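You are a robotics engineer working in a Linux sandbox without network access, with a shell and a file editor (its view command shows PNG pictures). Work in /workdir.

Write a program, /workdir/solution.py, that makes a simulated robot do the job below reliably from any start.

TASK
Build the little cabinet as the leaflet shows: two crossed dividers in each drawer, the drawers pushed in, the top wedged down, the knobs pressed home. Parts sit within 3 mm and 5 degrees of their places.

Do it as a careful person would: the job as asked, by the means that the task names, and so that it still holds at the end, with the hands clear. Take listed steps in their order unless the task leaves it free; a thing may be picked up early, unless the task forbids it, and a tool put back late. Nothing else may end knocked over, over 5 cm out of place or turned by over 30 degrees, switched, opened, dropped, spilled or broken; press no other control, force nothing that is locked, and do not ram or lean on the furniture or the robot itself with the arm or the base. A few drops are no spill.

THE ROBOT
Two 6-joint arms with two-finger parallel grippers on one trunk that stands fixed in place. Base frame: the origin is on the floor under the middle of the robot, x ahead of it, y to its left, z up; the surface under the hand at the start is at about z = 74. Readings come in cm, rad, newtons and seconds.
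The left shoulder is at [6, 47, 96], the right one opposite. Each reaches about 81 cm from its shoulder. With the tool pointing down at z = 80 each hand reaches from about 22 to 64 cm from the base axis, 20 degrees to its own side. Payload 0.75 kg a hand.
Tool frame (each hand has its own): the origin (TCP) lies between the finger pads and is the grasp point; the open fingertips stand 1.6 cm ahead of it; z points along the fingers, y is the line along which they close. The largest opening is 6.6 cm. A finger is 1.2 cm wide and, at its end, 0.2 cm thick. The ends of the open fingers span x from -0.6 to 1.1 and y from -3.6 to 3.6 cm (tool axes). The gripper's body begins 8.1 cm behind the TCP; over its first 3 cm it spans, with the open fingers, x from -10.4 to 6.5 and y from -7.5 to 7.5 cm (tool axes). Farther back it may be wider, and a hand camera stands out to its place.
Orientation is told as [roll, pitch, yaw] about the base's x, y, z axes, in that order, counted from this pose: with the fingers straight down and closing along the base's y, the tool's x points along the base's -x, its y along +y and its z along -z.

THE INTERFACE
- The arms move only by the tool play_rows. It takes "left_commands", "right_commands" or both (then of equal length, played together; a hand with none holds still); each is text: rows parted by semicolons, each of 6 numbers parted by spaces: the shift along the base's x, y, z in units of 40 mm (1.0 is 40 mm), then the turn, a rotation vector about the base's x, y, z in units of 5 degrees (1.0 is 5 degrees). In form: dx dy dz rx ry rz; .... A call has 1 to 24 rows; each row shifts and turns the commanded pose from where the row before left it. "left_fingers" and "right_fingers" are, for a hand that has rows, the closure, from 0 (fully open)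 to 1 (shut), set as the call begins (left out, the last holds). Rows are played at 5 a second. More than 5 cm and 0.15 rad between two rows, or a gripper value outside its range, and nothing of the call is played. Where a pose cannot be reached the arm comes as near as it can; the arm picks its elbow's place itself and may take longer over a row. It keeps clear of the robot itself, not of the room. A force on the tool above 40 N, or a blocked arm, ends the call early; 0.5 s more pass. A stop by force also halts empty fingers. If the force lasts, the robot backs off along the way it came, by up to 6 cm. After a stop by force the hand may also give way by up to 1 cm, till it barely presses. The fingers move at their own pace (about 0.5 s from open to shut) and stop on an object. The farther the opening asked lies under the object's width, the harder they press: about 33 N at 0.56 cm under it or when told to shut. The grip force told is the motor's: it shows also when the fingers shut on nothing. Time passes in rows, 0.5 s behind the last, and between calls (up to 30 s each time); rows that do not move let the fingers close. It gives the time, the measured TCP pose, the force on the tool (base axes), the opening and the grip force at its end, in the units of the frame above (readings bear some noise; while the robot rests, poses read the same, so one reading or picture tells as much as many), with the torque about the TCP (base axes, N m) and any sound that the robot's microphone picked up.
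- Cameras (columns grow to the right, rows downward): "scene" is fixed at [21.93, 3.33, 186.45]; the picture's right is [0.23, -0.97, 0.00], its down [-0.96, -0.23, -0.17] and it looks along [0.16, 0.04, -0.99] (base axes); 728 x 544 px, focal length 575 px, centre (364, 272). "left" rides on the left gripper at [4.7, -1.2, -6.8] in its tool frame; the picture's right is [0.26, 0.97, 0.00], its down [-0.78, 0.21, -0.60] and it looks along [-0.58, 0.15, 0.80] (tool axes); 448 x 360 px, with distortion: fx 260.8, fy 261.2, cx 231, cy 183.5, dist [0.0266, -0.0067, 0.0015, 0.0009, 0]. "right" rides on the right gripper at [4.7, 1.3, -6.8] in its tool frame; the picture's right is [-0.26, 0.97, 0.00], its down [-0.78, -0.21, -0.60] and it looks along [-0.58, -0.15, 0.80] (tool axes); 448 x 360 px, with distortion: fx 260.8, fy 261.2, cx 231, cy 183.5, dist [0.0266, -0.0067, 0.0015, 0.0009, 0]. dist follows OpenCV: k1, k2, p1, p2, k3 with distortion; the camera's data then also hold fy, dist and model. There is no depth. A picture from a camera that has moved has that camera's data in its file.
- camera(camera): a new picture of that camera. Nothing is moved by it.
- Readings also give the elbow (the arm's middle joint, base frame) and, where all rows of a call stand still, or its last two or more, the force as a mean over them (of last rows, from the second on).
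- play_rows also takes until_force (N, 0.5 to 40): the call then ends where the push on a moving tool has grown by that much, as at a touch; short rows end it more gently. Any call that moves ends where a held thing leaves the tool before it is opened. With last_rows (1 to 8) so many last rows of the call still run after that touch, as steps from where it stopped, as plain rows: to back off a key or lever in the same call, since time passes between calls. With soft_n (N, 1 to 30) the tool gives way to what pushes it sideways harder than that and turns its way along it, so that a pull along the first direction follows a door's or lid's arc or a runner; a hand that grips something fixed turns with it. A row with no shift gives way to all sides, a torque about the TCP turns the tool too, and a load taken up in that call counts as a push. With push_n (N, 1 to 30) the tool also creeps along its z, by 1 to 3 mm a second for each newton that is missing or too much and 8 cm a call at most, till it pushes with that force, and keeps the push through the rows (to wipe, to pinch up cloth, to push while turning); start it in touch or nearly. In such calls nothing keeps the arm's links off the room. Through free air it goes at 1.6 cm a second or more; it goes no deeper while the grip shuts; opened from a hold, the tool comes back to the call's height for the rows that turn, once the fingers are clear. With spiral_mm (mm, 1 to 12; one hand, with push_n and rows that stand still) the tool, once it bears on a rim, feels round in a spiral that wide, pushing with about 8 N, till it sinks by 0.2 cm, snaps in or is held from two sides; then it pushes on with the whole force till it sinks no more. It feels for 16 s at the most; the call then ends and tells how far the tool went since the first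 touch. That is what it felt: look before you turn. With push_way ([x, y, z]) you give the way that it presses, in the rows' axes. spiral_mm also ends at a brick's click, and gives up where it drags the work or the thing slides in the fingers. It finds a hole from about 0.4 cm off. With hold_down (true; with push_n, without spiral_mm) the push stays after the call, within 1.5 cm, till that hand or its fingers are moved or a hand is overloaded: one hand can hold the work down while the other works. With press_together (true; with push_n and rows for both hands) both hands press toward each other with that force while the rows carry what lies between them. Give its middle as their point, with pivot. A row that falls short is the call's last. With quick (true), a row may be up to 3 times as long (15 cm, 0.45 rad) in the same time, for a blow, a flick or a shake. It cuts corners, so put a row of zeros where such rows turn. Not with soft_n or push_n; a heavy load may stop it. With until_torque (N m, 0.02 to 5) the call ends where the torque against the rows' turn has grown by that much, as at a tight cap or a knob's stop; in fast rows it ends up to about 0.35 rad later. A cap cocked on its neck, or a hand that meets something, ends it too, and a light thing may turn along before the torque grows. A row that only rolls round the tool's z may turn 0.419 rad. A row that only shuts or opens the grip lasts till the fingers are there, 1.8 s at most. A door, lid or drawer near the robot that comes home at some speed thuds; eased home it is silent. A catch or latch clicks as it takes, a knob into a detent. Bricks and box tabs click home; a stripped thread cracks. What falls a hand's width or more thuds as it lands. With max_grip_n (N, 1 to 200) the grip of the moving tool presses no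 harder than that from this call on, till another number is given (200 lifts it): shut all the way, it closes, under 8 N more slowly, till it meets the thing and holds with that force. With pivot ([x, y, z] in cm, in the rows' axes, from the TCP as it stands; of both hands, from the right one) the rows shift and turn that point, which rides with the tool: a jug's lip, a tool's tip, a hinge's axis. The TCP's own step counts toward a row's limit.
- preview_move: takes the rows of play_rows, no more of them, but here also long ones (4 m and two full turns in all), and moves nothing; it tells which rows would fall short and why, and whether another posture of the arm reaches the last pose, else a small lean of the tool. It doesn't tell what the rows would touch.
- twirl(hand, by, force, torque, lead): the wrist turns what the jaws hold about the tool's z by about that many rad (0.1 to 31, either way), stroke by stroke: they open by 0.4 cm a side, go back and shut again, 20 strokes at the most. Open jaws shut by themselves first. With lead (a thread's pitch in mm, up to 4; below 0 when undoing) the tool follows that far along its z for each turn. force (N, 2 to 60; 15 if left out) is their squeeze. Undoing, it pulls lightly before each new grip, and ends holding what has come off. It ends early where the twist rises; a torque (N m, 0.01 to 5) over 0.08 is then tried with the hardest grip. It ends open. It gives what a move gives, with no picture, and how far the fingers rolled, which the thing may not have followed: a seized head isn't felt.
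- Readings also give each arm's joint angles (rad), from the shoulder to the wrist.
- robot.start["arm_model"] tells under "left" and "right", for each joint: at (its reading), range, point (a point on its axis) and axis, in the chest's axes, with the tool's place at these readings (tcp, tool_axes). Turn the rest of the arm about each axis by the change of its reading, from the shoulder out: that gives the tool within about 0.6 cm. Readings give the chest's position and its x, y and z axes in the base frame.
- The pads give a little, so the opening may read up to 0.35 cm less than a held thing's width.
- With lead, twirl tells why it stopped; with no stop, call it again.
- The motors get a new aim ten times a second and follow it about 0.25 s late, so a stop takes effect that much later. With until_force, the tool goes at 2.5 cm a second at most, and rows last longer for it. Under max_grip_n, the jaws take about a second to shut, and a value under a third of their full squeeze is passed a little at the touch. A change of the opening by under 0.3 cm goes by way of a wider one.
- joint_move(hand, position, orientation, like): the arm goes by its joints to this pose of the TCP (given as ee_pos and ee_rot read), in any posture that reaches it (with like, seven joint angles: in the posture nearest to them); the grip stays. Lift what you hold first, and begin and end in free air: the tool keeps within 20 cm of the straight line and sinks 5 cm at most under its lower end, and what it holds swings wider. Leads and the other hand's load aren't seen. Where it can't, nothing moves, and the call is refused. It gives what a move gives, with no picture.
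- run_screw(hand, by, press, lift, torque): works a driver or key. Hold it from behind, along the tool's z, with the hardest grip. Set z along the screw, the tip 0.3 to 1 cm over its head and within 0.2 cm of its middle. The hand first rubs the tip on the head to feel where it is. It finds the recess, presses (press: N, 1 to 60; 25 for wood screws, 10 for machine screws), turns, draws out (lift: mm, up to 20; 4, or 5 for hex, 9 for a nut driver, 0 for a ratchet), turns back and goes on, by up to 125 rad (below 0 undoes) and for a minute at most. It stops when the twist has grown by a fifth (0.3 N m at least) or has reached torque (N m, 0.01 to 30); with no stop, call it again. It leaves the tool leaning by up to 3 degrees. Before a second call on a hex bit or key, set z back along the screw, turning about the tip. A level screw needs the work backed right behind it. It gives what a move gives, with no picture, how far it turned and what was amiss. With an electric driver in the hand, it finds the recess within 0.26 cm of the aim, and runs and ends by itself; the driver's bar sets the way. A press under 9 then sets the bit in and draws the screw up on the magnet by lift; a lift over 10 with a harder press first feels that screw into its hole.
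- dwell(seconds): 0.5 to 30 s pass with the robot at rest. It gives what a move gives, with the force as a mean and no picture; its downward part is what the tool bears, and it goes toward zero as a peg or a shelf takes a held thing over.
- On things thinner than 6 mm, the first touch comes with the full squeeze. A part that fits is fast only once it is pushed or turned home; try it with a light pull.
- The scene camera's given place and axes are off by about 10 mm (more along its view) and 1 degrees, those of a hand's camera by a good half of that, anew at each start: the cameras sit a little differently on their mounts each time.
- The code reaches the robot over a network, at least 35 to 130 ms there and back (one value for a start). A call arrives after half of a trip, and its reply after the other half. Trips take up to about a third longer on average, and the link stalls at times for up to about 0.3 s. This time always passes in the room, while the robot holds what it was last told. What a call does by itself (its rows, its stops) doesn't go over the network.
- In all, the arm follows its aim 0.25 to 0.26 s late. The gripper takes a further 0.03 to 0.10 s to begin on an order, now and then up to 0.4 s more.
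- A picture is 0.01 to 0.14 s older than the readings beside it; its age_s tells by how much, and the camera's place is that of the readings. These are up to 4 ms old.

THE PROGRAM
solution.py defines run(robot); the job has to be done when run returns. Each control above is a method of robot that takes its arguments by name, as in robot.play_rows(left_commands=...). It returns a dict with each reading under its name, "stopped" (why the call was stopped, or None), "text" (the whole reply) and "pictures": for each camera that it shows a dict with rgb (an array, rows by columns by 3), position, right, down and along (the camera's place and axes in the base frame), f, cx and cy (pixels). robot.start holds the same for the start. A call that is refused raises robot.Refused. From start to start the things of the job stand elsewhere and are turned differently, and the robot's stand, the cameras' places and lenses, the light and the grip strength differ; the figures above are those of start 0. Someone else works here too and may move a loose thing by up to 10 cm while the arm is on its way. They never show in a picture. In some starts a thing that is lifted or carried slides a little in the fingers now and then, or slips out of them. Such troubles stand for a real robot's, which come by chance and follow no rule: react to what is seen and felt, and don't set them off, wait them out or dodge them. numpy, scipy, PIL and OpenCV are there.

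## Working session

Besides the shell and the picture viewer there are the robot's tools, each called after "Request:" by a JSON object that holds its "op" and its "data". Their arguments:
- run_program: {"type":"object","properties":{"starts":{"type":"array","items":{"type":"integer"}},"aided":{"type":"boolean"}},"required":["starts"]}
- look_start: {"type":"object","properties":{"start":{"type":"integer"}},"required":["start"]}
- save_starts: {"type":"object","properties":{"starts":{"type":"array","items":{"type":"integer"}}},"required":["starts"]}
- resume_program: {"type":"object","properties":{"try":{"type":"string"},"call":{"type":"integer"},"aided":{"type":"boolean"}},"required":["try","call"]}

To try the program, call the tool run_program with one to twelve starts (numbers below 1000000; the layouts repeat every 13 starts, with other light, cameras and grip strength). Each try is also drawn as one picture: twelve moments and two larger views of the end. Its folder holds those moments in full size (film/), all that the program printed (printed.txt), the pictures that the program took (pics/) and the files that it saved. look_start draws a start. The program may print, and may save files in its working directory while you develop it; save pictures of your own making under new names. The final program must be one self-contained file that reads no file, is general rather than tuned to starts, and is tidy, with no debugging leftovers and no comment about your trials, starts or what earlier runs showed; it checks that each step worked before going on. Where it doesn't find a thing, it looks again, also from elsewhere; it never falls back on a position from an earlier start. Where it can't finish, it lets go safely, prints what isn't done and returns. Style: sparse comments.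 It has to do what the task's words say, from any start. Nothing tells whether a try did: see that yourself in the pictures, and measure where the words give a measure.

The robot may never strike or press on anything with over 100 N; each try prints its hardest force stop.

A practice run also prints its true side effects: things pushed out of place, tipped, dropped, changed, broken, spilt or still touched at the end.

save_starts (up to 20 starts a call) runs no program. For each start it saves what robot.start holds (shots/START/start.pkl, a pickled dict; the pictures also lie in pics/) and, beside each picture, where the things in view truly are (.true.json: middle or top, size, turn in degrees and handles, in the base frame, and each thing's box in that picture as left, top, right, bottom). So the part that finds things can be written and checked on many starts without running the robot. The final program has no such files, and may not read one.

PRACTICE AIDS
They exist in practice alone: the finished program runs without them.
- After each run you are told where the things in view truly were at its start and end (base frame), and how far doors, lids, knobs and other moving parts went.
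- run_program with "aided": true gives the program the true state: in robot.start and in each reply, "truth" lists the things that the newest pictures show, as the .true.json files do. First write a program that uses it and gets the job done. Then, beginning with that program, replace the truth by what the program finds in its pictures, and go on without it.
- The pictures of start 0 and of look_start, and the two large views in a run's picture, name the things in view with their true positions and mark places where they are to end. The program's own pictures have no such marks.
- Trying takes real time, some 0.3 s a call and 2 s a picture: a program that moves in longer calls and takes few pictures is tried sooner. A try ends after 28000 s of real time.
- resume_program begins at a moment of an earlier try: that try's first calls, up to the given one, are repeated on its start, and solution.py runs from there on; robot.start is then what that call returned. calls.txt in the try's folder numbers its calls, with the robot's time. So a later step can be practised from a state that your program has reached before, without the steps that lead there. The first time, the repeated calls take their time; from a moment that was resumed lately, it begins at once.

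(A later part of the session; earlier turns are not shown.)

Request:
{"op": "run_program", "data": {"starts": [35,47,33,41,31,112,103,38,39,40,42,45]}}

```text
start 35: the program ran to its end; ended at 1485 s after 938 calls; force stops 0; side effects: none; picture: runs/044_start35/film.png
truly, at the start (base frame, cm): cabinet foot middle [36.3, 3.6, 75.1], turned -35.0 degrees; cabinet side middle [46.3, -12.8, 83.7], turned -90.0 degrees; cabinet side middle [46.3, -19.1, 83.7], turned -90.0 degrees; cabinet back middle [46.3, -24.7, 81.0], turned 0.0 degrees; cabinet top middle [27.0, -21.2, 76.0], turned -92.0 degrees; tusk wedge middle [32.7, -47.8, 74.6], turned 5.0 degrees; tusk wedge middle [46.4, -49.4, 74.6], turned 9.0 degrees; drawer box middle [25.5, 22.6, 75.8], turned -91.0 degrees; long divider middle [25.5, 39.0, 76.1], turned -90.0 degrees; short divider middle [30.0, 39.0, 76.1], turned -90.0 degrees; drawer box middle [40.0, 23.1, 75.8], turned -80.0 degrees; long divider middle [34.5, 39.0, 76.1], turned -90.0 degrees; short divider middle [39.0, 39.0, 76.1], turned -90.0 degrees; drawer box middle [52.7, 22.4, 75.8], turned -88.0 degrees; long divider middle [43.5, 39.0, 76.1], turned -90.0 degrees; short divider middle [48.0, 39.0, 76.1], turned -90.0 degrees
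truly, at the end (base frame, cm): cabinet foot middle [44.7, 3.0, 75.1], turned -97.0 degrees; cabinet side middle [45.6, 9.8, 83.7], turned -97.0 degrees; cabinet side middle [44.0, -3.8, 83.7], turned -97.0 degrees; cabinet top middle [44.7, 3.0, 91.2], turned 83.0 degrees; tusk wedge middle [45.6, 10.6, 91.0], turned 86.0 degrees; tusk wedge middle [43.9, -4.6, 91.0], turned -97.0 degrees; drawer box middle [44.3, 3.0, 87.2], turned -97.0 degrees; drawer box middle [44.2, 3.1, 78.0], turned -97.0 degrees; drawer box middle [44.2, 3.0, 82.6], turned -97.0 degrees; drawer knob middle [38.8, 3.7, 78.2], turned 85.0 degrees; drawer knob middle [38.9, 3.7, 82.8], turned -96.0 degrees; drawer knob middle [38.9, 3.7, 87.5], turned 57.0 degrees
begin 72; foot 55; sideL 42; sideR 28; back 61; div0l 36; div0s 31; div1l 44; div1s 38; div2l 43; div2s 31; drawer0 64; drawer1 66; drawer2 89; top 56; wedge1 113; wedge-1 62; knob0 153; knob1 144; (the knob does not enter) knob2 215; check 29;

start 47: the program ran to its end; ended at 1567 s after 934 calls; force stops 0; side effects: none; picture: runs/044_start47/film.png
truly, at the start (base frame, cm): cabinet foot middle [49.1, 0.2, 75.1], turned 176.0 degrees; cabinet side middle [46.3, -12.8, 83.7], turned -90.0 degrees; cabinet side middle [46.3, -19.1, 83.7], turned -90.0 degrees; cabinet back middle [46.3, -24.7, 81.0], turned 0.0 degrees; cabinet top middle [30.5, -20.1, 76.0], turned -91.0 degrees; tusk wedge middle [40.0, -44.0, 74.6], turned 98.0 degrees; tusk wedge middle [24.2, -45.2, 74.6], turned -65.0 degrees; drawer box middle [26.8, 21.7, 75.8], turned -100.0 degrees; long divider middle [25.5, 39.0, 76.1], turned -90.0 degrees; short divider middle [30.0, 39.0, 76.1], turned -90.0 degrees; drawer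 box middle [41.1, 22.3, 75.8], turned -98.0 degrees; long divider middle [34.5, 39.0, 76.1], turned -90.0 degrees; short divider middle [39.0, 39.0, 76.1], turned -90.0 degrees; drawer box middle [54.2, 17.5, 75.8], turned -96.0 degrees; long divider middle [43.5, 39.0, 76.1], turned -90.0 degrees; short divider middle [48.0, 39.0, 76.1], turned -90.0 degrees
truly, at the end (base frame, cm): cabinet foot middle [42.2, 1.7, 75.1], turned 81.0 degrees; cabinet side middle [43.4, 8.5, 83.7], turned -99.0 degrees; cabinet side middle [41.2, -5.0, 83.7], turned -99.0 degrees; cabinet top middle [42.2, 1.8, 91.2], turned 81.0 degrees; tusk wedge middle [43.5, 9.3, 91.0], turned 82.0 degrees; tusk wedge middle [41.0, -5.6, 91.0], turned -99.0 degrees; drawer box middle [41.7, 1.9, 87.2], turned -99.0 degrees; drawer box middle [41.8, 1.8, 78.0], turned -99.0 degrees; drawer box middle [41.8, 1.9, 82.6], turned -99.0 degrees; drawer knob middle [36.4, 2.7, 82.9], turned 79.0 degrees; drawer knob middle [36.4, 2.7, 78.2], turned -99.0 degrees; drawer knob middle [36.3, 2.7, 87.5], turned 102.0 degrees
begin 75; foot 116; sideL 56; sideR 36; back 62; div0l 51; div0s 34; div1l 41; div1s 45; div2l 36; div2s 34; drawer0 69; drawer1 55; drawer2 35; top 61; wedge1 135; wedge-1 144; knob0 114; knob1 167; knob2 146; check 33;

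start 33: the program ran to its end; ended at 1483 s after 943 calls; force stops 0; side effects: none; picture: runs/044_start33/film.png
truly, at the start (base frame, cm): cabinet foot middle [38.8, 2.4, 75.1], turned -66.0 degrees; cabinet side middle [56.3, -12.9, 83.7], turned -90.0 degrees; cabinet side middle [56.3, -19.1, 83.7], turned -90.0 degrees; cabinet back middle [56.3, -24.7, 81.0], turned 0.0 degrees; cabinet top middle [38.6, -22.8, 76.0], turned -85.0 degrees; tusk wedge middle [44.4, -45.8, 74.6], turned -31.0 degrees; tusk wedge middle [57.6, -31.0, 74.6], turned 51.0 degrees; drawer box middle [37.5, 23.0, 75.8], turned -87.0 degrees; long divider middle [35.6, 39.0, 76.1], turned -90.0 degrees; short divider middle [40.0, 39.0, 76.1], turned -90.0 degrees; drawer box middle [49.9, 23.7, 75.8], turned -95.0 degrees; long divider middle [44.6, 39.0, 76.1], turned -90.0 degrees; short divider middle [49.0, 39.0, 76.1], turned -90.0 degrees; drawer box middle [63.4, 22.0, 75.8], turned -94.0 degrees; long divider middle [53.6, 39.0, 76.1], turned -90.0 degrees; short divider middle [58.0, 39.0, 76.1], turned -90.0 degrees
truly, at the end (base frame, cm): cabinet foot middle [44.0, 4.3, 75.1], turned -98.0 degrees; cabinet side middle [44.9, 11.0, 83.7], turned -98.0 degrees; cabinet side middle [43.1, -2.5, 83.7], turned -98.0 degrees; cabinet top middle [44.0, 4.2, 91.2], turned -98.0 degrees; tusk wedge middle [43.0, -3.3, 91.0], turned -97.0 degrees; tusk wedge middle [45.0, 11.6, 91.0], turned 83.0 degrees; drawer box middle [43.6, 4.4, 78.0], turned -98.0 degrees; drawer box middle [43.6, 4.3, 82.6], turned -98.0 degrees; drawer box middle [43.6, 4.3, 87.2], turned -98.0 degrees; drawer knob middle [38.3, 5.0, 78.2], turned 85.0 degrees; drawer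 knob middle [38.2, 5.0, 87.4], turned -83.0 degrees; drawer knob middle [38.2, 5.1, 82.9], turned -99.0 degrees
begin 75; foot 53; sideL 42; sideR 30; back 64; div0l 49; div0s 46; div1l 45; div1s 39; (no grip brings the long divider to its place) div2l 89; div2s 64; drawer0 68; drawer1 61; drawer2 49; top 44; wedge1 114; wedge-1 68; knob0 145; knob1 150; knob2 132; check 43;

start 41: the program ran to its end; ended at 1633 s after 1115 calls; force stops 0; side effects: none; picture: runs/044_start41/film.png
truly, at the start (base frame, cm): cabinet foot middle [45.1, 6.9, 75.1], turned -82.0 degrees; cabinet side middle [51.3, -7.9, 83.7], turned -90.0 degrees; cabinet side middle [51.3, -14.1, 83.7], turned -90.0 degrees; cabinet back middle [51.3, -19.7, 81.0], turned 0.0 degrees; cabinet top middle [34.2, -15.9, 76.0], turned -87.0 degrees; tusk wedge middle [62.3, -24.1, 74.6], turned 17.0 degrees; tusk wedge middle [62.6, 10.8, 74.6], turned -61.0 degrees; drawer box middle [31.8, 26.3, 75.8], turned -81.0 degrees; long divider middle [30.6, 44.0, 76.1], turned -90.0 degrees; short divider middle [35.0, 44.0, 76.1], turned -90.0 degrees; drawer box middle [44.8, 25.9, 75.8], turned -86.0 degrees; long divider middle [39.6, 44.0, 76.1], turned -90.0 degrees; short divider middle [44.0, 44.0, 76.1], turned -90.0 degrees; drawer box middle [60.5, 27.6, 75.8], turned -91.0 degrees; long divider middle [48.6, 44.0, 76.1], turned -90.0 degrees; short divider middle [53.0, 44.0, 76.1], turned -90.0 degrees
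truly, at the end (base frame, cm): cabinet foot middle [46.4, 7.2, 75.1], turned -90.0 degrees; cabinet side middle [46.5, 14.0, 83.7], turned -90.0 degrees; cabinet side middle [46.5, 0.3, 83.7], turned -90.0 degrees; cabinet top middle [46.4, 7.1, 91.2], turned -90.0 degrees; tusk wedge middle [46.4, -0.3, 91.0], turned -90.0 degrees; tusk wedge middle [46.4, 14.5, 91.0], turned 90.0 degrees; drawer box middle [46.0, 7.2, 82.6], turned -90.0 degrees; drawer box middle [46.0, 7.1, 78.0], turned -90.0 degrees; drawer box middle [46.0, 7.1, 87.2], turned -90.0 degrees; drawer knob middle [40.6, 7.1, 78.2], turned -88.0 degrees; drawer knob middle [40.6, 7.1, 82.8], turned 96.0 degrees; drawer knob middle [40.7, 7.1, 87.4], turned -91.0 degrees; small frame middle [35.3, -83.0, 76.3], turned -90.0 degrees
begin 76; foot 87; sideL 38; sideR 46; back 122; div0l 50; div0s 36; div1l 58; div1s 42; div2l 32; div2s 32; drawer0 72; drawer1 56; drawer2 45; (the top does not enter) top 114; wedge1 86; (the wedge is not where it was) wedge-1 125; knob0 124; knob1 143; (the knob does not snap home) knob2 200; check 36;

start 31: the program ran to its end; ended at 1911 s after 1109 calls; force stops 0; side effects: none; picture: runs/044_start31/film.png
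truly, at the start (base frame, cm): cabinet foot middle [41.0, 9.1, 75.1], turned -153.0 degrees; cabinet side middle [51.3, -7.9, 83.7], turned -90.0 degrees; cabinet side middle [51.3, -14.1, 83.7], turned -90.0 degrees; cabinet back middle [51.3, -19.7, 81.0], turned 0.0 degrees; cabinet top middle [32.7, -14.7, 76.0], turned -91.0 degrees; tusk wedge middle [59.3, 5.8, 74.6], turned 142.0 degrees; tusk wedge middle [63.2, -4.7, 74.6], turned 179.0 degrees; drawer box middle [34.0, 29.0, 75.8], turned -88.0 degrees; long divider middle [30.6, 44.0, 76.1], turned -90.0 degrees; short divider middle [35.0, 44.0, 76.1], turned -90.0 degrees; drawer box middle [45.5, 27.5, 75.8], turned -90.0 degrees; long divider middle [39.6, 44.0, 76.1], turned -90.0 degrees; short divider middle [44.0, 44.0, 76.1], turned -90.0 degrees; drawer box middle [57.4, 28.2, 75.8], turned -92.0 degrees; long divider middle [48.6, 44.0, 76.1], turned -90.0 degrees; short divider middle [53.0, 44.0, 76.1], turned -90.0 degrees
truly, at the end (base frame, cm): cabinet foot middle [44.7, 8.8, 75.1], turned 89.0 degrees; cabinet side middle [44.8, 15.6, 83.7], turned -91.0 degrees; cabinet side middle [44.6, 1.9, 83.7], turned -91.0 degrees; cabinet top middle [44.7, 8.7, 91.2], turned -91.0 degrees; tusk wedge middle [44.8, 16.2, 91.0], turned 90.0 degrees; tusk wedge middle [64.1, -4.5, 74.6], turned 153.0 degrees; drawer box middle [44.2, 8.8, 78.0], turned -91.0 degrees; drawer box middle [44.2, 8.8, 82.6], turned -91.0 degrees; drawer box middle [44.3, 8.8, 87.2], turned -91.0 degrees; drawer knob middle [38.9, 8.9, 82.8], turned 88.0 degrees; drawer knob middle [38.7, 8.9, 78.2], turned 91.0 degrees; drawer knob middle [38.9, 8.9, 87.4], turned -31.0 degrees; small frame middle [35.3, -83.0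, 76.3], turned -90.0 degrees
begin 77; foot 97; sideL 47; sideR 42; back 103; div0l 41; div0s 32; div1l 51; div1s 38; div2l 33; div2s 48; drawer0 76; drawer1 66; drawer2 46; top 57; wedge1 66; (the fingers missed the wedge) (no grip brings the wedge to its place) (no grip brings the wedge to its place) (no grip brings the wedge to its place) (no grip brings the wedge to its place) (no grip brings the wedge to its place) (no grip brings the wedge to its place) wedge-1 TROUBLE no grip brings the wedge to its place; knob0 136; knob1 143; (the knob does not snap home) (the knob does not snap home) (the knob does not snap home) knob2 313; (no grip brings the wedge to its place) (no grip brings the wedge to its place) (no grip brings the wedge to its place) (no grip brings the wedge to its place) (no grip brings the wedge to its place) (no grip brings the wedge to its place) (no grip brings the wedge to its place) check TROUBLE no grip brings the wedge to its place;

start 112: the program ran to its end; ended at 2457 s after 1432 calls; force stops 0; side effects: none; picture: runs/044_start112/film.png
truly, at the start (base frame, cm): cabinet foot middle [49.1, 0.2, 75.1], turned 176.0 degrees; cabinet side middle [46.3, -12.9, 83.7], turned -90.0 degrees; cabinet side middle [46.3, -19.1, 83.7], turned -90.0 degrees; cabinet back middle [46.3, -24.7, 81.0], turned 0.0 degrees; cabinet top middle [30.5, -20.1, 76.0], turned -91.0 degrees; tusk wedge middle [40.0, -44.0, 74.6], turned 98.0 degrees; tusk wedge middle [24.2, -45.2, 74.6], turned -65.0 degrees; drawer box middle [26.9, 21.7, 75.8], turned -100.0 degrees; long divider middle [25.6, 39.0, 76.1], turned -90.0 degrees; short divider middle [30.0, 39.0, 76.1], turned -90.0 degrees; drawer box middle [41.1,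 22.3, 75.8], turned -98.0 degrees; long divider middle [34.6, 39.0, 76.1], turned -90.0 degrees; short divider middle [39.0, 39.0, 76.1], turned -90.0 degrees; drawer box middle [54.2, 17.5, 75.8], turned -96.0 degrees; long divider middle [43.6, 39.0, 76.1], turned -90.0 degrees; short divider middle [48.0, 39.0, 76.1], turned -90.0 degrees
truly, at the end (base frame, cm): cabinet foot middle [43.2, 3.0, 75.1], turned 109.0 degrees; cabinet side middle [41.0, 9.8, 83.8], turned -71.0 degrees; cabinet side middle [45.5, -3.6, 83.8], turned -71.0 degrees; cabinet back middle [47.8, 4.5, 82.6], turned 109.0 degrees; cabinet top middle [31.1, -18.3, 76.0], turned -90.0 degrees; tusk wedge middle [36.6, 12.4, 74.6], turned 30.0 degrees; tusk wedge middle [45.9, -5.0, 90.8], turned -76.0 degrees; drawer box middle [42.4, 3.1, 86.8], turned -71.0 degrees; long divider middle [42.1, 2.7, 82.7], turned 112.0 degrees; short divider middle [42.1, 2.7, 82.7], turned -158.0 degrees; drawer box middle [42.9, 2.8, 78.0], turned -71.0 degrees; drawer box middle [41.8, 2.6, 82.6], turned -68.0 degrees; long divider middle [42.8, 3.2, 86.9], turned -71.0 degrees; short divider middle [42.7, 3.2, 86.9], turned 19.0 degrees; drawer knob middle [31.2, -51.8, 75.5], turned 41.0 degrees; drawer knob middle [37.1, 0.9, 78.1], turned 112.0 degrees
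begin 76; foot 60; sideL 37; sideR 46; back 103; div0l 31; div0s 32; div1l 43; div1s 36; div2l 48; div2s 36; drawer0 80; drawer1 89; (the drawer sticks) drawer2 206; (the right arm cannot reach) (the right arm cannot reach) (the top does not enter) (the right arm cannot reach) (the top does not enter) (the right arm cannot reach) (the top does not enter) top TROUBLE the top does not enter; (no wedge is to be seen) (no wedge is to be seen) (the wedge is not where it was) wedge1 314; (the wedge is not where it was) (the wedge is not where it was) wedge-1 130; (no hand can hold the cabinet down) (no hand can hold the cabinet down) (no hand can hold the cabinet down) (no hand can hold the cabinet down) (no hand can hold the cabinet down) (no hand can hold the cabinet down) (no hand can hold the cabinet down) knob0 CRASH 
(the knob does not enter) (the knob does not enter) knob1 CRASH 
(the knob is not where it was) (the foot is not where it was) knob2 CRASH 
(no hand reaches the drawer to push it) (no hand reaches the drawer to push it) check CRASH

start 103: the program ran to its end; ended at 2131 s after 1195 calls; force stops 0; side effects: none; picture: runs/044_start103/film.png
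truly, at the start (base frame, cm): cabinet foot middle [57.5, 12.2, 75.1], turned 9.0 degrees; cabinet side middle [56.3, -2.8, 83.7], turned -90.0 degrees; cabinet side middle [56.3, -9.1, 83.7], turned -90.0 degrees; cabinet back middle [56.3, -14.7, 81.0], turned 0.0 degrees; cabinet top middle [39.4, -9.1, 76.0], turned 76.0 degrees; tusk wedge middle [48.5, -33.4, 74.6], turned -173.0 degrees; tusk wedge middle [68.1, -20.0, 74.6], turned -147.0 degrees; drawer box middle [38.6, 31.4, 75.8], turned -94.0 degrees; long divider middle [35.5, 49.0, 76.1], turned -90.0 degrees; short divider middle [40.0, 49.0, 76.1], turned -90.0 degrees; drawer box middle [50.8, 29.1, 75.8], turned -92.0 degrees; long divider middle [44.5, 49.0, 76.1], turned -90.0 degrees; short divider middle [49.0, 49.0, 76.1], turned -90.0 degrees; drawer box middle [64.2, 32.3, 75.8], turned -97.0 degrees; long divider middle [53.5, 49.0, 76.1], turned -90.0 degrees; short divider middle [58.0, 49.0, 76.1], turned -90.0 degrees
truly, at the end (base frame, cm): cabinet foot middle [42.5, 10.9, 75.1], turned 80.0 degrees; cabinet side middle [43.8, 17.6, 83.7], turned -100.0 degrees; cabinet side middle [41.4, 4.1, 83.7], turned -100.0 degrees; cabinet top middle [42.5, 10.8, 91.2], turned 80.0 degrees; tusk wedge middle [41.2, 3.4, 91.0], turned -100.0 degrees; tusk wedge middle [43.8, 18.2, 91.0], turned 80.0 degrees; drawer box middle [41.9, 11.0, 78.0], turned -100.0 degrees; short divider middle [42.4, 10.9, 82.7], turned 170.0 degrees; drawer box middle [42.1, 10.9, 82.6], turned -100.0 degrees; long divider middle [42.4, 10.8, 82.7], turned -100.0 degrees; drawer box middle [42.1, 11.0, 87.2], turned -100.0 degrees; drawer knob middle [36.8, 11.9, 87.5], turned -85.0 degrees; drawer knob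 middle [36.6, 11.9, 78.2], turned 78.0 degrees; drawer knob middle [36.8, 11.9, 82.9], turned -88.0 degrees; small frame middle [40.3, -78.0, 76.3], turned -90.0 degrees
begin 95; foot 58; sideL 59; sideR 43; (the back sticks) back 149; div0l 36; div0s 35; div1l 30; div1s 31; div2l 49; div2s 25; drawer0 63; drawer1 64; drawer2 50; (no grip brings the top to its place) top 94; wedge1 113; (no wedge is to be seen) (no wedge is to be seen) (no wedge is to be seen) (no wedge is to be seen) (no wedge is to be seen) (no wedge is to be seen) (no wedge is to be seen) wedge-1 TROUBLE no wedge is to be seen; knob0 154; knob1 180; knob2 140; check 98;

start 38: the program ran to its end; ended at 1423 s after 922 calls; force stops 0; side effects: none; picture: runs/044_start38/film.png
truly, at the start (base frame, cm): cabinet foot middle [57.5, 12.2, 75.1], turned 9.0 degrees; cabinet side middle [56.3, -2.9, 83.7], turned -90.0 degrees; cabinet side middle [56.3, -9.1, 83.7], turned -90.0 degrees; cabinet back middle [56.3, -14.7, 81.0], turned 0.0 degrees; cabinet top middle [39.4, -9.1, 76.0], turned 76.0 degrees; tusk wedge middle [48.5, -33.4, 74.6], turned -173.0 degrees; tusk wedge middle [68.1, -20.0, 74.6], turned -147.0 degrees; drawer box middle [38.6, 31.3, 75.8], turned -94.0 degrees; long divider middle [35.6, 49.0, 76.1], turned -90.0 degrees; short divider middle [40.0, 49.0, 76.1], turned -90.0 degrees; drawer box middle [50.8, 29.1, 75.8], turned -92.0 degrees; long divider middle [44.6, 49.0, 76.1], turned -90.0 degrees; short divider middle [49.0, 49.0, 76.1], turned -90.0 degrees; drawer box middle [64.2, 32.3, 75.8], turned -97.0 degrees; long divider middle [53.6, 49.0, 76.1], turned -90.0 degrees; short divider middle [58.0, 49.0, 76.1], turned -90.0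 degrees
truly, at the end (base frame, cm): cabinet foot middle [42.8, 13.1, 75.1], turned 84.0 degrees; cabinet side middle [43.6, 19.8, 83.7], turned -96.0 degrees; cabinet side middle [42.1, 6.2, 83.7], turned -96.0 degrees; cabinet top middle [42.8, 13.0, 91.2], turned 83.0 degrees; tusk wedge middle [43.7, 20.5, 91.0], turned 84.0 degrees; tusk wedge middle [42.0, 5.3, 91.0], turned -97.0 degrees; drawer box middle [42.4, 13.1, 78.0], turned -97.0 degrees; drawer box middle [42.4, 13.1, 82.6], turned -96.0 degrees; drawer knob middle [37.0, 13.7, 82.9], turned -98.0 degrees; drawer knob middle [37.0, 13.6, 87.5], turned -96.0 degrees; drawer knob middle [37.0, 13.7, 78.2], turned 77.0 degrees; small frame middle [40.3, -78.0, 76.3], turned -90.0 degrees
begin 91; foot 58; sideL 45; sideR 47; back 94; div0l 36; div0s 29; div1l 27; div1s 35; div2l 49; div2s 32; drawer0 68; drawer1 59; drawer2 46; top 50; wedge1 120; wedge-1 72; knob0 122; knob1 140; knob2 142; check 53;

start 39: the program ran to its end; ended at 1359 s after 839 calls; force stops 0; side effects: none; picture: runs/044_start39/film.png
truly, at the start (base frame, cm): cabinet foot middle [51.0, 7.7, 75.1], turned 78.0 degrees; cabinet side middle [51.3, -7.9, 83.7], turned -90.0 degrees; cabinet side middle [51.3, -14.1, 83.7], turned -90.0 degrees; cabinet back middle [51.3, -19.7, 81.0], turned 0.0 degrees; cabinet top middle [33.0, -11.1, 76.0], turned -95.0 degrees; tusk wedge middle [54.0, -30.4, 74.6], turned -61.0 degrees; tusk wedge middle [47.3, -37.9, 74.6], turned -6.0 degrees; drawer box middle [32.4, 26.7, 75.8], turned -96.0 degrees; long divider middle [30.6, 44.0, 76.1], turned -90.0 degrees; short divider middle [35.0, 44.0, 76.1], turned -90.0 degrees; drawer box middle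 [44.5, 28.1, 75.8], turned -91.0 degrees; long divider middle [39.6, 44.0, 76.1], turned -90.0 degrees; short divider middle [44.0, 44.0, 76.1], turned -90.0 degrees; drawer box middle [56.5, 28.2, 75.8], turned -92.0 degrees; long divider middle [48.6, 44.0, 76.1], turned -90.0 degrees; short divider middle [53.0, 44.0, 76.1], turned -90.0 degrees
truly, at the end (base frame, cm): cabinet foot middle [46.8, 8.9, 75.1], turned 89.0 degrees; cabinet side middle [47.0, 15.8, 83.7], turned -91.0 degrees; cabinet side middle [46.8, 2.1, 83.7], turned -91.0 degrees; cabinet top middle [46.8, 8.9, 91.2], turned -91.0 degrees; tusk wedge middle [47.0, 16.3, 91.0], turned 89.0 degrees; tusk wedge middle [46.7, 1.4, 91.1], turned -91.0 degrees; drawer box middle [46.4, 9.0, 78.0], turned -91.0 degrees; drawer box middle [46.4, 8.9, 82.6], turned -91.0 degrees; drawer box middle [46.4, 9.0, 87.2], turned -91.0 degrees; drawer knob middle [41.1, 9.0, 87.4], turned 91.0 degrees; drawer knob middle [41.0, 9.1, 78.3], turned -79.0 degrees; drawer knob middle [41.0, 9.0, 82.8], turned 82.0 degrees; small frame middle [35.3, -83.0, 76.3], turned -90.0 degrees
begin 94; foot 76; sideL 35; sideR 45; back 96; div0l 41; div0s 32; div1l 45; div1s 37; div2l 33; div2s 34; drawer0 66; drawer1 61; drawer2 45; top 42; wedge1 106; wedge-1 44; knob0 83; knob1 140; knob2 139; check 49;

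start 40: the program ran to its end; ended at 1738 s after 969 calls; force stops 0; side effects: none; picture: runs/044_start40/film.png
truly, at the start (base frame, cm): cabinet foot middle [41.8, 2.0, 75.1], turned -177.0 degrees; cabinet side middle [56.3, -12.9, 83.7], turned -90.0 degrees; cabinet side middle [56.3, -19.1, 83.7], turned -90.0 degrees; cabinet back middle [56.3, -24.7, 81.0], turned 0.0 degrees; cabinet top middle [38.8, -18.2, 76.0], turned -98.0 degrees; tusk wedge middle [31.4, -32.4, 74.6], turned 164.0 degrees; tusk wedge middle [51.1, -43.8, 74.6], turned 157.0 degrees; drawer box middle [38.2, 20.7, 75.8], turned -93.0 degrees; long divider middle [35.6, 39.0, 76.1], turned -90.0 degrees; short divider middle [40.0, 39.0, 76.1], turned -90.0 degrees; drawer box middle [50.8, 20.2, 75.8], turned -83.0 degrees; long divider middle [44.6, 39.0, 76.1], turned -90.0 degrees; short divider middle [49.0, 39.0, 76.1], turned -90.0 degrees; drawer box middle [63.2, 22.5, 75.8], turned -90.0 degrees; long divider middle [53.6, 39.0, 76.1], turned -90.0 degrees; short divider middle [58.0, 39.0, 76.1], turned -90.0 degrees
truly, at the end (base frame, cm): cabinet foot middle [43.6, -0.5, 75.1], turned 88.0 degrees; cabinet side middle [61.3, 7.2, 79.8], turned -100.0 degrees; cabinet side middle [59.3, -7.0, 79.8], turned -94.0 degrees; cabinet back middle [59.5, 0.4, 75.1], turned 81.0 degrees; cabinet top middle [67.8, -0.9, 80.2], turned -98.0 degrees; tusk wedge middle [66.5, -9.3, 80.0], turned -98.0 degrees; tusk wedge middle [71.9, 10.0, 74.6], turned 102.0 degrees; drawer box middle [43.5, 0.0, 78.0], turned -90.0 degrees; drawer box middle [59.0, 0.4, 80.2], turned -101.0 degrees; long divider middle [43.9, 0.0, 78.1], turned 90.0 degrees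; short divider middle [43.9, 0.0, 78.1], turned 0.0 degrees; drawer box middle [63.8, -0.3, 80.4], turned -99.0 degrees; drawer knob middle [54.2, -36.5, 75.5], turned 130.0 degrees; drawer knob middle [34.7, 1.1, 75.5], turned -54.0 degrees; drawer knob middle [49.3, -29.6, 75.5], turned 82.0 degrees
begin 78; foot 49; sideL 42; sideR 27; back 54; div0l 44; div0s 44; div1l 34; div1s 35; div2l 72; div2s 46; drawer0 69; drawer1 66; drawer2 42; top 55; wedge1 142; (the foot is not where it was) (a move failed: stopped in row 7 (right hand): the held thing left the tool; the commanded pose is now the measured one) (no grip brings the wedge to its place) (no grip brings the wedge to its place) (no grip brings the wedge to its place) (no grip brings the wedge to its place) (no grip brings the wedge to its place) wedge-1 TROUBLE no grip brings the wedge to its place; (the foot has been moved) (the foot is not where it was) (the foot is not where it was) (the foot is not where it was) (the foot is not where it was) (the foot is not where it was) (the foot is not where it was) knob0 TROUBLE the foot is not where it was; (the foot is not where it was) (the foot is not where it was) (the foot is not where it was) knob1 CRASH 
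(the foot is not where it was) (the foot is not where it was) knob2 CRASH 
(the foot is not where it was) (the foot is not where it was) check CRASH

start 42: the program ran to its end; ended at 2062 s after 1284 calls; force stops 0; side effects: none; picture: runs/044_start42/film.png
truly, at the start (base frame, cm): cabinet foot middle [46.5, 4.1, 75.1], turned -24.0 degrees; cabinet side middle [51.3, -12.8, 83.7], turned -90.0 degrees; cabinet side middle [51.3, -19.1, 83.7], turned -90.0 degrees; cabinet back middle [51.3, -24.7, 81.0], turned 0.0 degrees; cabinet top middle [35.2, -18.8, 76.0], turned -92.0 degrees; tusk wedge middle [30.3, -48.2, 74.6], turned -16.0 degrees; tusk wedge middle [53.9, -38.1, 74.6], turned 92.0 degrees; drawer box middle [30.5, 23.7, 75.8], turned -91.0 degrees; long divider middle [30.5, 39.0, 76.1], turned -90.0 degrees; short divider middle [35.0, 39.0, 76.1], turned -90.0 degrees; drawer box middle [43.2, 23.4, 75.8], turned -85.0 degrees; long divider middle [39.5, 39.0, 76.1], turned -90.0 degrees; short divider middle [44.0, 39.0, 76.1], turned -90.0 degrees; drawer box middle [60.9, 23.8, 75.8], turned -91.0 degrees; long divider middle [48.5, 39.0, 76.1], turned -90.0 degrees; short divider middle [53.0, 39.0, 76.1], turned -90.0 degrees
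truly, at the end (base frame, cm): cabinet foot middle [45.4, 2.4, 75.1], turned -95.0 degrees; cabinet side middle [46.0, 9.3, 83.8], turned -94.0 degrees; cabinet side middle [44.9, -4.4, 83.7], turned -95.0 degrees; cabinet top middle [45.4, 2.4, 91.2], turned -94.0 degrees; tusk wedge middle [46.0, 10.0, 91.1], turned 86.0 degrees; tusk wedge middle [44.9, -5.1, 91.0], turned -96.0 degrees; drawer box middle [45.0, 2.4, 82.6], turned -94.0 degrees; drawer box middle [45.0, 2.4, 78.0], turned -94.0 degrees; drawer knob middle [39.6, 2.9, 87.5], turned -111.0 degrees; drawer knob middle [39.6, 2.8, 78.2], turned -88.0 degrees; drawer knob middle [39.6, 2.8, 82.9], turned -93.0 degrees
begin 80; foot 80; sideL 51; sideR 32; back 59; div0l 45; div0s 40; div1l 40; div1s 53; div2l 48; div2s 38; drawer0 79; (the drawer sticks) drawer1 126; drawer2 79; top 60; (the wedge is not where it was) wedge1 208; (the wedge does not enter) (the wedge does not enter) wedge-1 266; knob0 159; knob1 176; (the fingers missed the knob) (no grip brings the knob to its place) knob2 274; check 54;

start 45: the program ran to its end; ended at 1720 s after 947 calls; force stops 7, the hardest at 60 N; side effects: none; picture: runs/044_start45/film.png
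truly, at the start (base frame, cm): cabinet foot middle [45.5, 1.9, 75.1], turned 1.0 degrees; cabinet side middle [46.3, -12.8, 83.7], turned -90.0 degrees; cabinet side middle [46.3, -19.1, 83.7], turned -90.0 degrees; cabinet back middle [46.3, -24.7, 81.0], turned 0.0 degrees; cabinet top middle [28.9, -20.7, 76.0], turned -96.0 degrees; tusk wedge middle [44.4, -43.7, 74.6], turned 94.0 degrees; tusk wedge middle [25.3, -44.4, 74.6], turned -114.0 degrees; drawer box middle [26.3, 14.5, 75.8], turned -94.0 degrees; long divider middle [25.5, 39.0, 76.1], turned -90.0 degrees; short divider middle [30.0, 39.0, 76.1], turned -90.0 degrees; drawer box middle [38.3, 22.9, 75.8], turned -86.0 degrees; long divider middle [34.5, 39.0, 76.1], turned -90.0 degrees; short divider middle [39.0, 39.0, 76.1], turned -90.0 degrees; drawer box middle [57.7, 20.0, 75.8], turned -73.0 degrees; long divider middle [43.5, 39.0, 76.1], turned -90.0 degrees; short divider middle [48.0, 39.0, 76.1], turned -90.0 degrees
truly, at the end (base frame, cm): cabinet foot middle [43.5, 0.2, 75.1], turned -89.0 degrees; cabinet side middle [43.6, 9.8, 85.2], turned -90.0 degrees; cabinet side middle [43.6, -4.6, 85.2], turned -90.0 degrees; cabinet back middle [46.4, -24.8, 80.9], turned 0.0 degrees; cabinet top middle [43.6, 2.8, 92.7], turned 90.0 degrees; tusk wedge middle [43.6, 10.9, 92.6], turned 88.0 degrees; tusk wedge middle [52.5, -33.4, 74.6], turned 99.0 degrees; drawer box middle [45.0, 1.8, 78.0], turned -88.0 degrees; drawer knob middle [28.3, 0.7, 75.5], turned 47.0 degrees; drawer knob middle [28.8, -49.4, 75.5], turned -6.0 degrees; drawer knob middle [35.6, -0.7, 75.5], turned -84.0 degrees
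right hand): the held thing left the tool; the commanded pose is now the measured one) (no grip brings the back to its place) (no grip brings the back to its place) (no grip brings the back to its place) (no grip brings the back to its place) (no grip brings the back to its place) back TROUBLE no grip brings the back to its place; div0l 40; div0s 37; div1l 32; div1s 37; div2l 48; div2s 34; drawer0 68; drawer1 69; drawer2 52; top 51; (a move failed: stopped in row 15 (right hand): the force on the tool passed its limit at 52 N (the readings are from after the stop); the commanded pose is now the measured one) wedge1 125; (the wedge is not to be seen in the hand) (the wedge has been moved) (no grip brings the wedge to its place) (a move failed: stopped in row 21 (right hand): the held thing left the tool; the commanded pose is now the measured one) (a move failed: stopped in row 7 (right hand): the force on the tool passed its limit at 48 N (the readings are from after the stop); the commanded pose is now the measured one) (a move failed: stopped in row 7 (right hand): the force on the tool passed its limit at 46 N (the readings are from after the stop); the commanded pose is now the measured one) (a move failed: stopped in row 7 (right hand): the force on the tool passed its limit at 47 N (the readings are from after the stop); the commanded pose is now the measured one) wedge-1 TROUBLE a move failed: stopped in row 7 (right hand): the force on the tool passed its limit at 44 N (the readings are from after the stop); the commanded pose is now the measured one; (a move failed: stopped in row 11 (right hand): the force on the tool passed its limit at 44 N (the readings are from after the stop); the commanded pose is now the measured one) (a move failed: stopped in row 19 (right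 hand): the held thing left the tool; the commanded pose is now the measured one) (the knob is not where it was) (the knob does not snap home) (the foot is not where it was) (the foot is not where it was) (the foot is not where it was) knob0 TROUBLE the foot is not where it was; (a move failed: stopped in row 4 (right hand): the force on the tool passed its limit at 60 N (the readings are from after the stop); the commanded pose is now the measured one) (the foot is not where it was) (the knob is not where it was) knob1 CRASH 
(the knob is not where it was) (the knob is not to be seen in the hand) knob2 CRASH 
(the foot is not where it was) (the left arm finds no free way) check CRASH
```

```bash
cd /workdir; grep -v ' look ' runs/044_start40/log.txt | cut -c1-220 | awk '/wedge1|== top/{f=1} f' | head -70; grep -n "wedge1\|STEP\|==" runs/044_start40/log.txt | head -40
```

```text
  701 c481  ===== top
  701 c482  GRASP top right cost 0.73 lean 30 short 0.0 tip [0.   0.6  2.26] z [ 0.    0.5  -0.87] x [-0.    0.87  0.5 ]
  719 c490    closed gap 1.52 grip 33.0 off mm [0.36 0.   0.45]
  720 c492     in hand mm [ 1.11 -0.02  0.55] deg [ 0.3  -0.22  0.04] gap 1.52 top 
  734 c496     in hand mm [ 1.05 -0.02  0.54] deg [ 0.25 -0.22  0.02] gap 1.52 top 
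  747 c505     lag 3.20/3.6 beside [-0.4 -0.2  0. ] deg [ 0.2 -0.2  0.3] F [ 1.2  1.  -0.8] 
  747 c507     lag 3.25/3.6 beside [-0.1 -0.7  0. ] deg [ 0.5 -0.3  0.2] F [ 1.2  1.  -0.8] 
  749 c510     lag 2.51/3.6 beside [ 0.8 -1.5  0. ] deg [ 0.2 -0.3 -0.1] F [0.4 1.8 0.4] 
  751 c511     lag 0.85/3.6 beside [ 0.1 -1.3  0. ] deg [ 0.  -0.2  0.1] F [ 0.9  0.5 -0.1] 
  752 c512     lag 0.08/3.6 beside [ 0.2 -0.2  0. ] deg [ 0.3 -0.3  0.2] F [0.4 1.2 1.3] 
  756 c516  ===== wedge1
  761 c519  HANDY wedge [ 51.12 -44.32  74.63] [-0.  0.  1.]
  761 c519  GRASP wedge right cost 2.35 lean 18 short 0.0 tip [0.  0.  0.4] z [ 0.31  0.   -0.95] x [ 0.95 -0.    0.31]
  786 c528    closed gap 1.1 grip 33.6 off mm [-0.49 -0.   -0.22]
  788 c530     in hand mm [-0.66 -0.13 -1.35] deg [ 0.26 -0.28 -0.08] gap 1.1 wedge 
  809 c535     in hand mm [-0.6  -0.13 -1.43] deg [ 0.28 -0.29 -0.05] gap 1.1 wedge 
  818 c542  HANDY done True
  818 c542  GRASP wedge left cost 1.85 lean 18 short 1.2 tip [-1.5  0.   0.4] z [ 0.31  0.   -0.95] x [ 0.95 -0.    0.31]
  842 c551    closed gap 1.1 grip 32.8 off mm [ 0.56  0.   -0.13]
  844 c553     in hand mm [ 0.13  0.15 -0.05] deg [ 0.02  0.17 -0.04] gap 1.1 wedge 
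  861 c557     in hand mm [ 0.09  0.24 -0.02] deg [0.42 0.25 0.23] gap 1.1 wedge 
  874 c566     lag 2.31/2.6 beside [0.  2.  1.5] deg [-0.1  0.2  0.5] F [-4.1  4.8  1.4] 
  874 c568     lag 2.68/2.6 beside [0.  2.8 0.9] deg [0.3 1.3 0.7] F [-4.1  4.8  1.4] 
  877 c571     lag 2.28/2.6 beside [ 0.  -0.8  1. ] deg [-0.  0.  0.] F [-3.   2.6 -1.4] 
  877 c573     lag 2.10/2.6 beside [ 0.  -0.3  1.1] deg [0.2 0.5 0.1] F [-3.   2.6 -1.4] 
  879 c576     lag 1.39/2.6 beside [0.  0.  0.6] deg [0.1 0.6 0. ] F [-3.2  3.6 -0.3] 
  880 c577     lag 1.07/2.6 beside [0.  0.3 1.1] deg [ 0.2  0.1 -0.1] F [-2.1  2.3 -0.2] 
  884 c581  FACE wedge left cost 1.47 tip [-2.54  0.    0.23] z [ 0.87  0.   -0.5 ] x [ 0.5  -0.    0.87] strength 22
  898 c592  ===== wedge-1
  919 c602  GRASP wedge right cost 2.16 lean 0 short 0.0 tip [-1.5   0.    0.25] z [ 0.  0. -1.] x [ 1. -0.  0.]
  936 c610    closed gap 1.08 grip 32.9 off mm [-0.12 -0.    0.13]
  938 c612     in hand mm [-0.39 -0.18 -0.9 ] deg [0.32 0.39 0.  ] gap 1.08 wedge 
  948 c615     in hand mm [-0.41 -0.22 -0.79] deg [0.65 0.49 0.06] gap 1.08 wedge 
  962 c624     lag 2.25/2.6 beside [0.  0.3 1.3] deg [ 0.2  0.4 -0.1] F [-5.3 -6.8  0.3] 
  962 c626     lag 2.58/2.6 beside [ 0.  -0.1  1.2] deg [0.1 0.8 0. ] F [-5.3 -6.8  0.3] 
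  966 c629     lag 2.03/2.6 beside [0.  0.1 2.5] deg [ 0.1 -0.1 -0.1] F [-3.2 -4.7 -1.1] 
  966 c631     lag 1.80/2.6 beside [0.  0.3 2.8] deg [-0.1 -1.  -0.1] F [-3.2 -4.7 -1.1] 
  968 c634     lag 1.09/2.6 beside [0.  0.3 2.1] deg [-0.2 -1.2 -0. ] F [-3.7 -4.5 -0.2] 
  969 c637     lag 0.68/2.6 beside [0.  0.1 2.2] deg [-0.  -0.4 -0.1] F [-6.6 -8.9  0.2] 
  972 c640     lag 0.57/2.6 beside [ 0.  -0.1  2.3] deg [ 0.3 -0.1  0.4] F [-4.2 -6.4  0. ] 
  974 c643     lag 0.30/2.6 beside [ 0.  -0.4  2.1] deg [ 0.2 -1.4 -0.8] F [ 5.2  2.8 -2.8] 
  978 c647     lag 0.15/2.6 beside [0.  1.  4.9] deg [-0.3 -0.4  0.8] F [ -6.2 -11.4   1.3] 
  984 c648  RECOVER False the foot is not where it was [6.62, 1.08]
  984 c649     in hand mm [-0.11 -0.33 -1.05] deg [1.38 4.42 0.4 ] gap 1.08 wedge 
   !! 653 stopped in row 7 (right hand): the held thing left the tool; the commanded pose is now the measured one ['heard: thud']
  996 c653  RECOVER True a move failed: stopped in row 7 (right hand): the held thing left the tool; the commanded pose is now the measured one [6.62, 0.01]
 1011 c661  HANDY wedge [72.07  9.57 74.64] [-0. -0.  1.]
 1011 c661  HANDY done False
 1011 c661  SHOVE wedge [72.07  9.57 74.64]
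 1011 c661  RECOVER False no grip brings the wedge to its place [6.62, 0.01]
 1025 c666  HANDY wedge [72.04  9.64 74.64] [-0. -0.  1.]
 1025 c666  HANDY done False
 1025 c666  SHOVE wedge [72.04  9.64 74.64]
 1025 c666  RECOVER True no grip brings the wedge to its place [6.62, 0.01]
 1039 c671  HANDY wedge [72.09  9.65 74.64] [-0.01 -0.    1.  ]
 1039 c671  HANDY done False
 1039 c671  SHOVE wedge [72.09  9.65 74.64]
 1039 c671  RECOVER False no grip brings the wedge to its place [6.62, 0.01]
 1052 c676  HANDY wedge [72.16  9.61 74.64] [-0.  0.  1.]
 1052 c676  HANDY done False
 1052 c676  SHOVE wedge [72.16  9.61 74.64]
 1052 c676  RECOVER True no grip brings the wedge to its place [6.62, 0.01]
 1065 c681  HANDY wedge [72.09  9.66 74.64] [-0. -0.  1.]
 1065 c681  HANDY done False
 1065 c681  SHOVE wedge [72.09  9.66 74.64]
 1065 c681  RECOVER False no grip brings the wedge to its place [6.62, 0.01]
 1079 c686  HANDY wedge [72.08  9.64 74.64] [-0.  0.  1.]
 1079 c686  HANDY done False
 1079 c686  SHOVE wedge [72.08  9.64 74.64]
 1079 c686  TROUBLE no grip brings the wedge to its place [6.62, 0.01]
1:    0 c0    ===== begin
15:   78 c35   ===== foot
26:  127 c52   ===== sideL
44:  168 c82   ===== sideR
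61:  195 c108  ===== back
83:  250 c145  ===== div0l
105:  294 c180  ===== div0s
129:  338 c220  ===== div1l
147:  372 c248  ===== div1s
167:  407 c278  ===== div2l
195:  479 c325  ===== div2s
220:  525 c364  ===== drawer0
243:  594 c408  ===== drawer1
267:  660 c450  ===== drawer2
289:  701 c481  ===== top
308:  756 c516  ===== wedge1
345:  898 c592  ===== wedge-1
439: 1079 c686  ===== knob0
584: 1462 c851  ===== knob1
641:    r = f(*a) if name == 'begin' else self.attempt(f, *a); print(name, '%.0f' % (self.t - t), end='; '); self.checkpoint(name); return True
644:    self.recover(count % 2 == 0)
651: 1610 c918  ===== knob2
676:    r = f(*a) if name == 'begin' else self.attempt(f, *a); print(name, '%.0f' % (self.t - t), end='; '); self.checkpoint(name); return True
679:    self.recover(count % 2 == 0)
686: 1651 c938  ===== check
706:    r = f(*a) if name == 'begin' else self.attempt(f, *a); print(name, '%.0f' % (self.t - t), end='; '); self.checkpoint(name); return True
709:    self.recover(count % 2 == 0)
```

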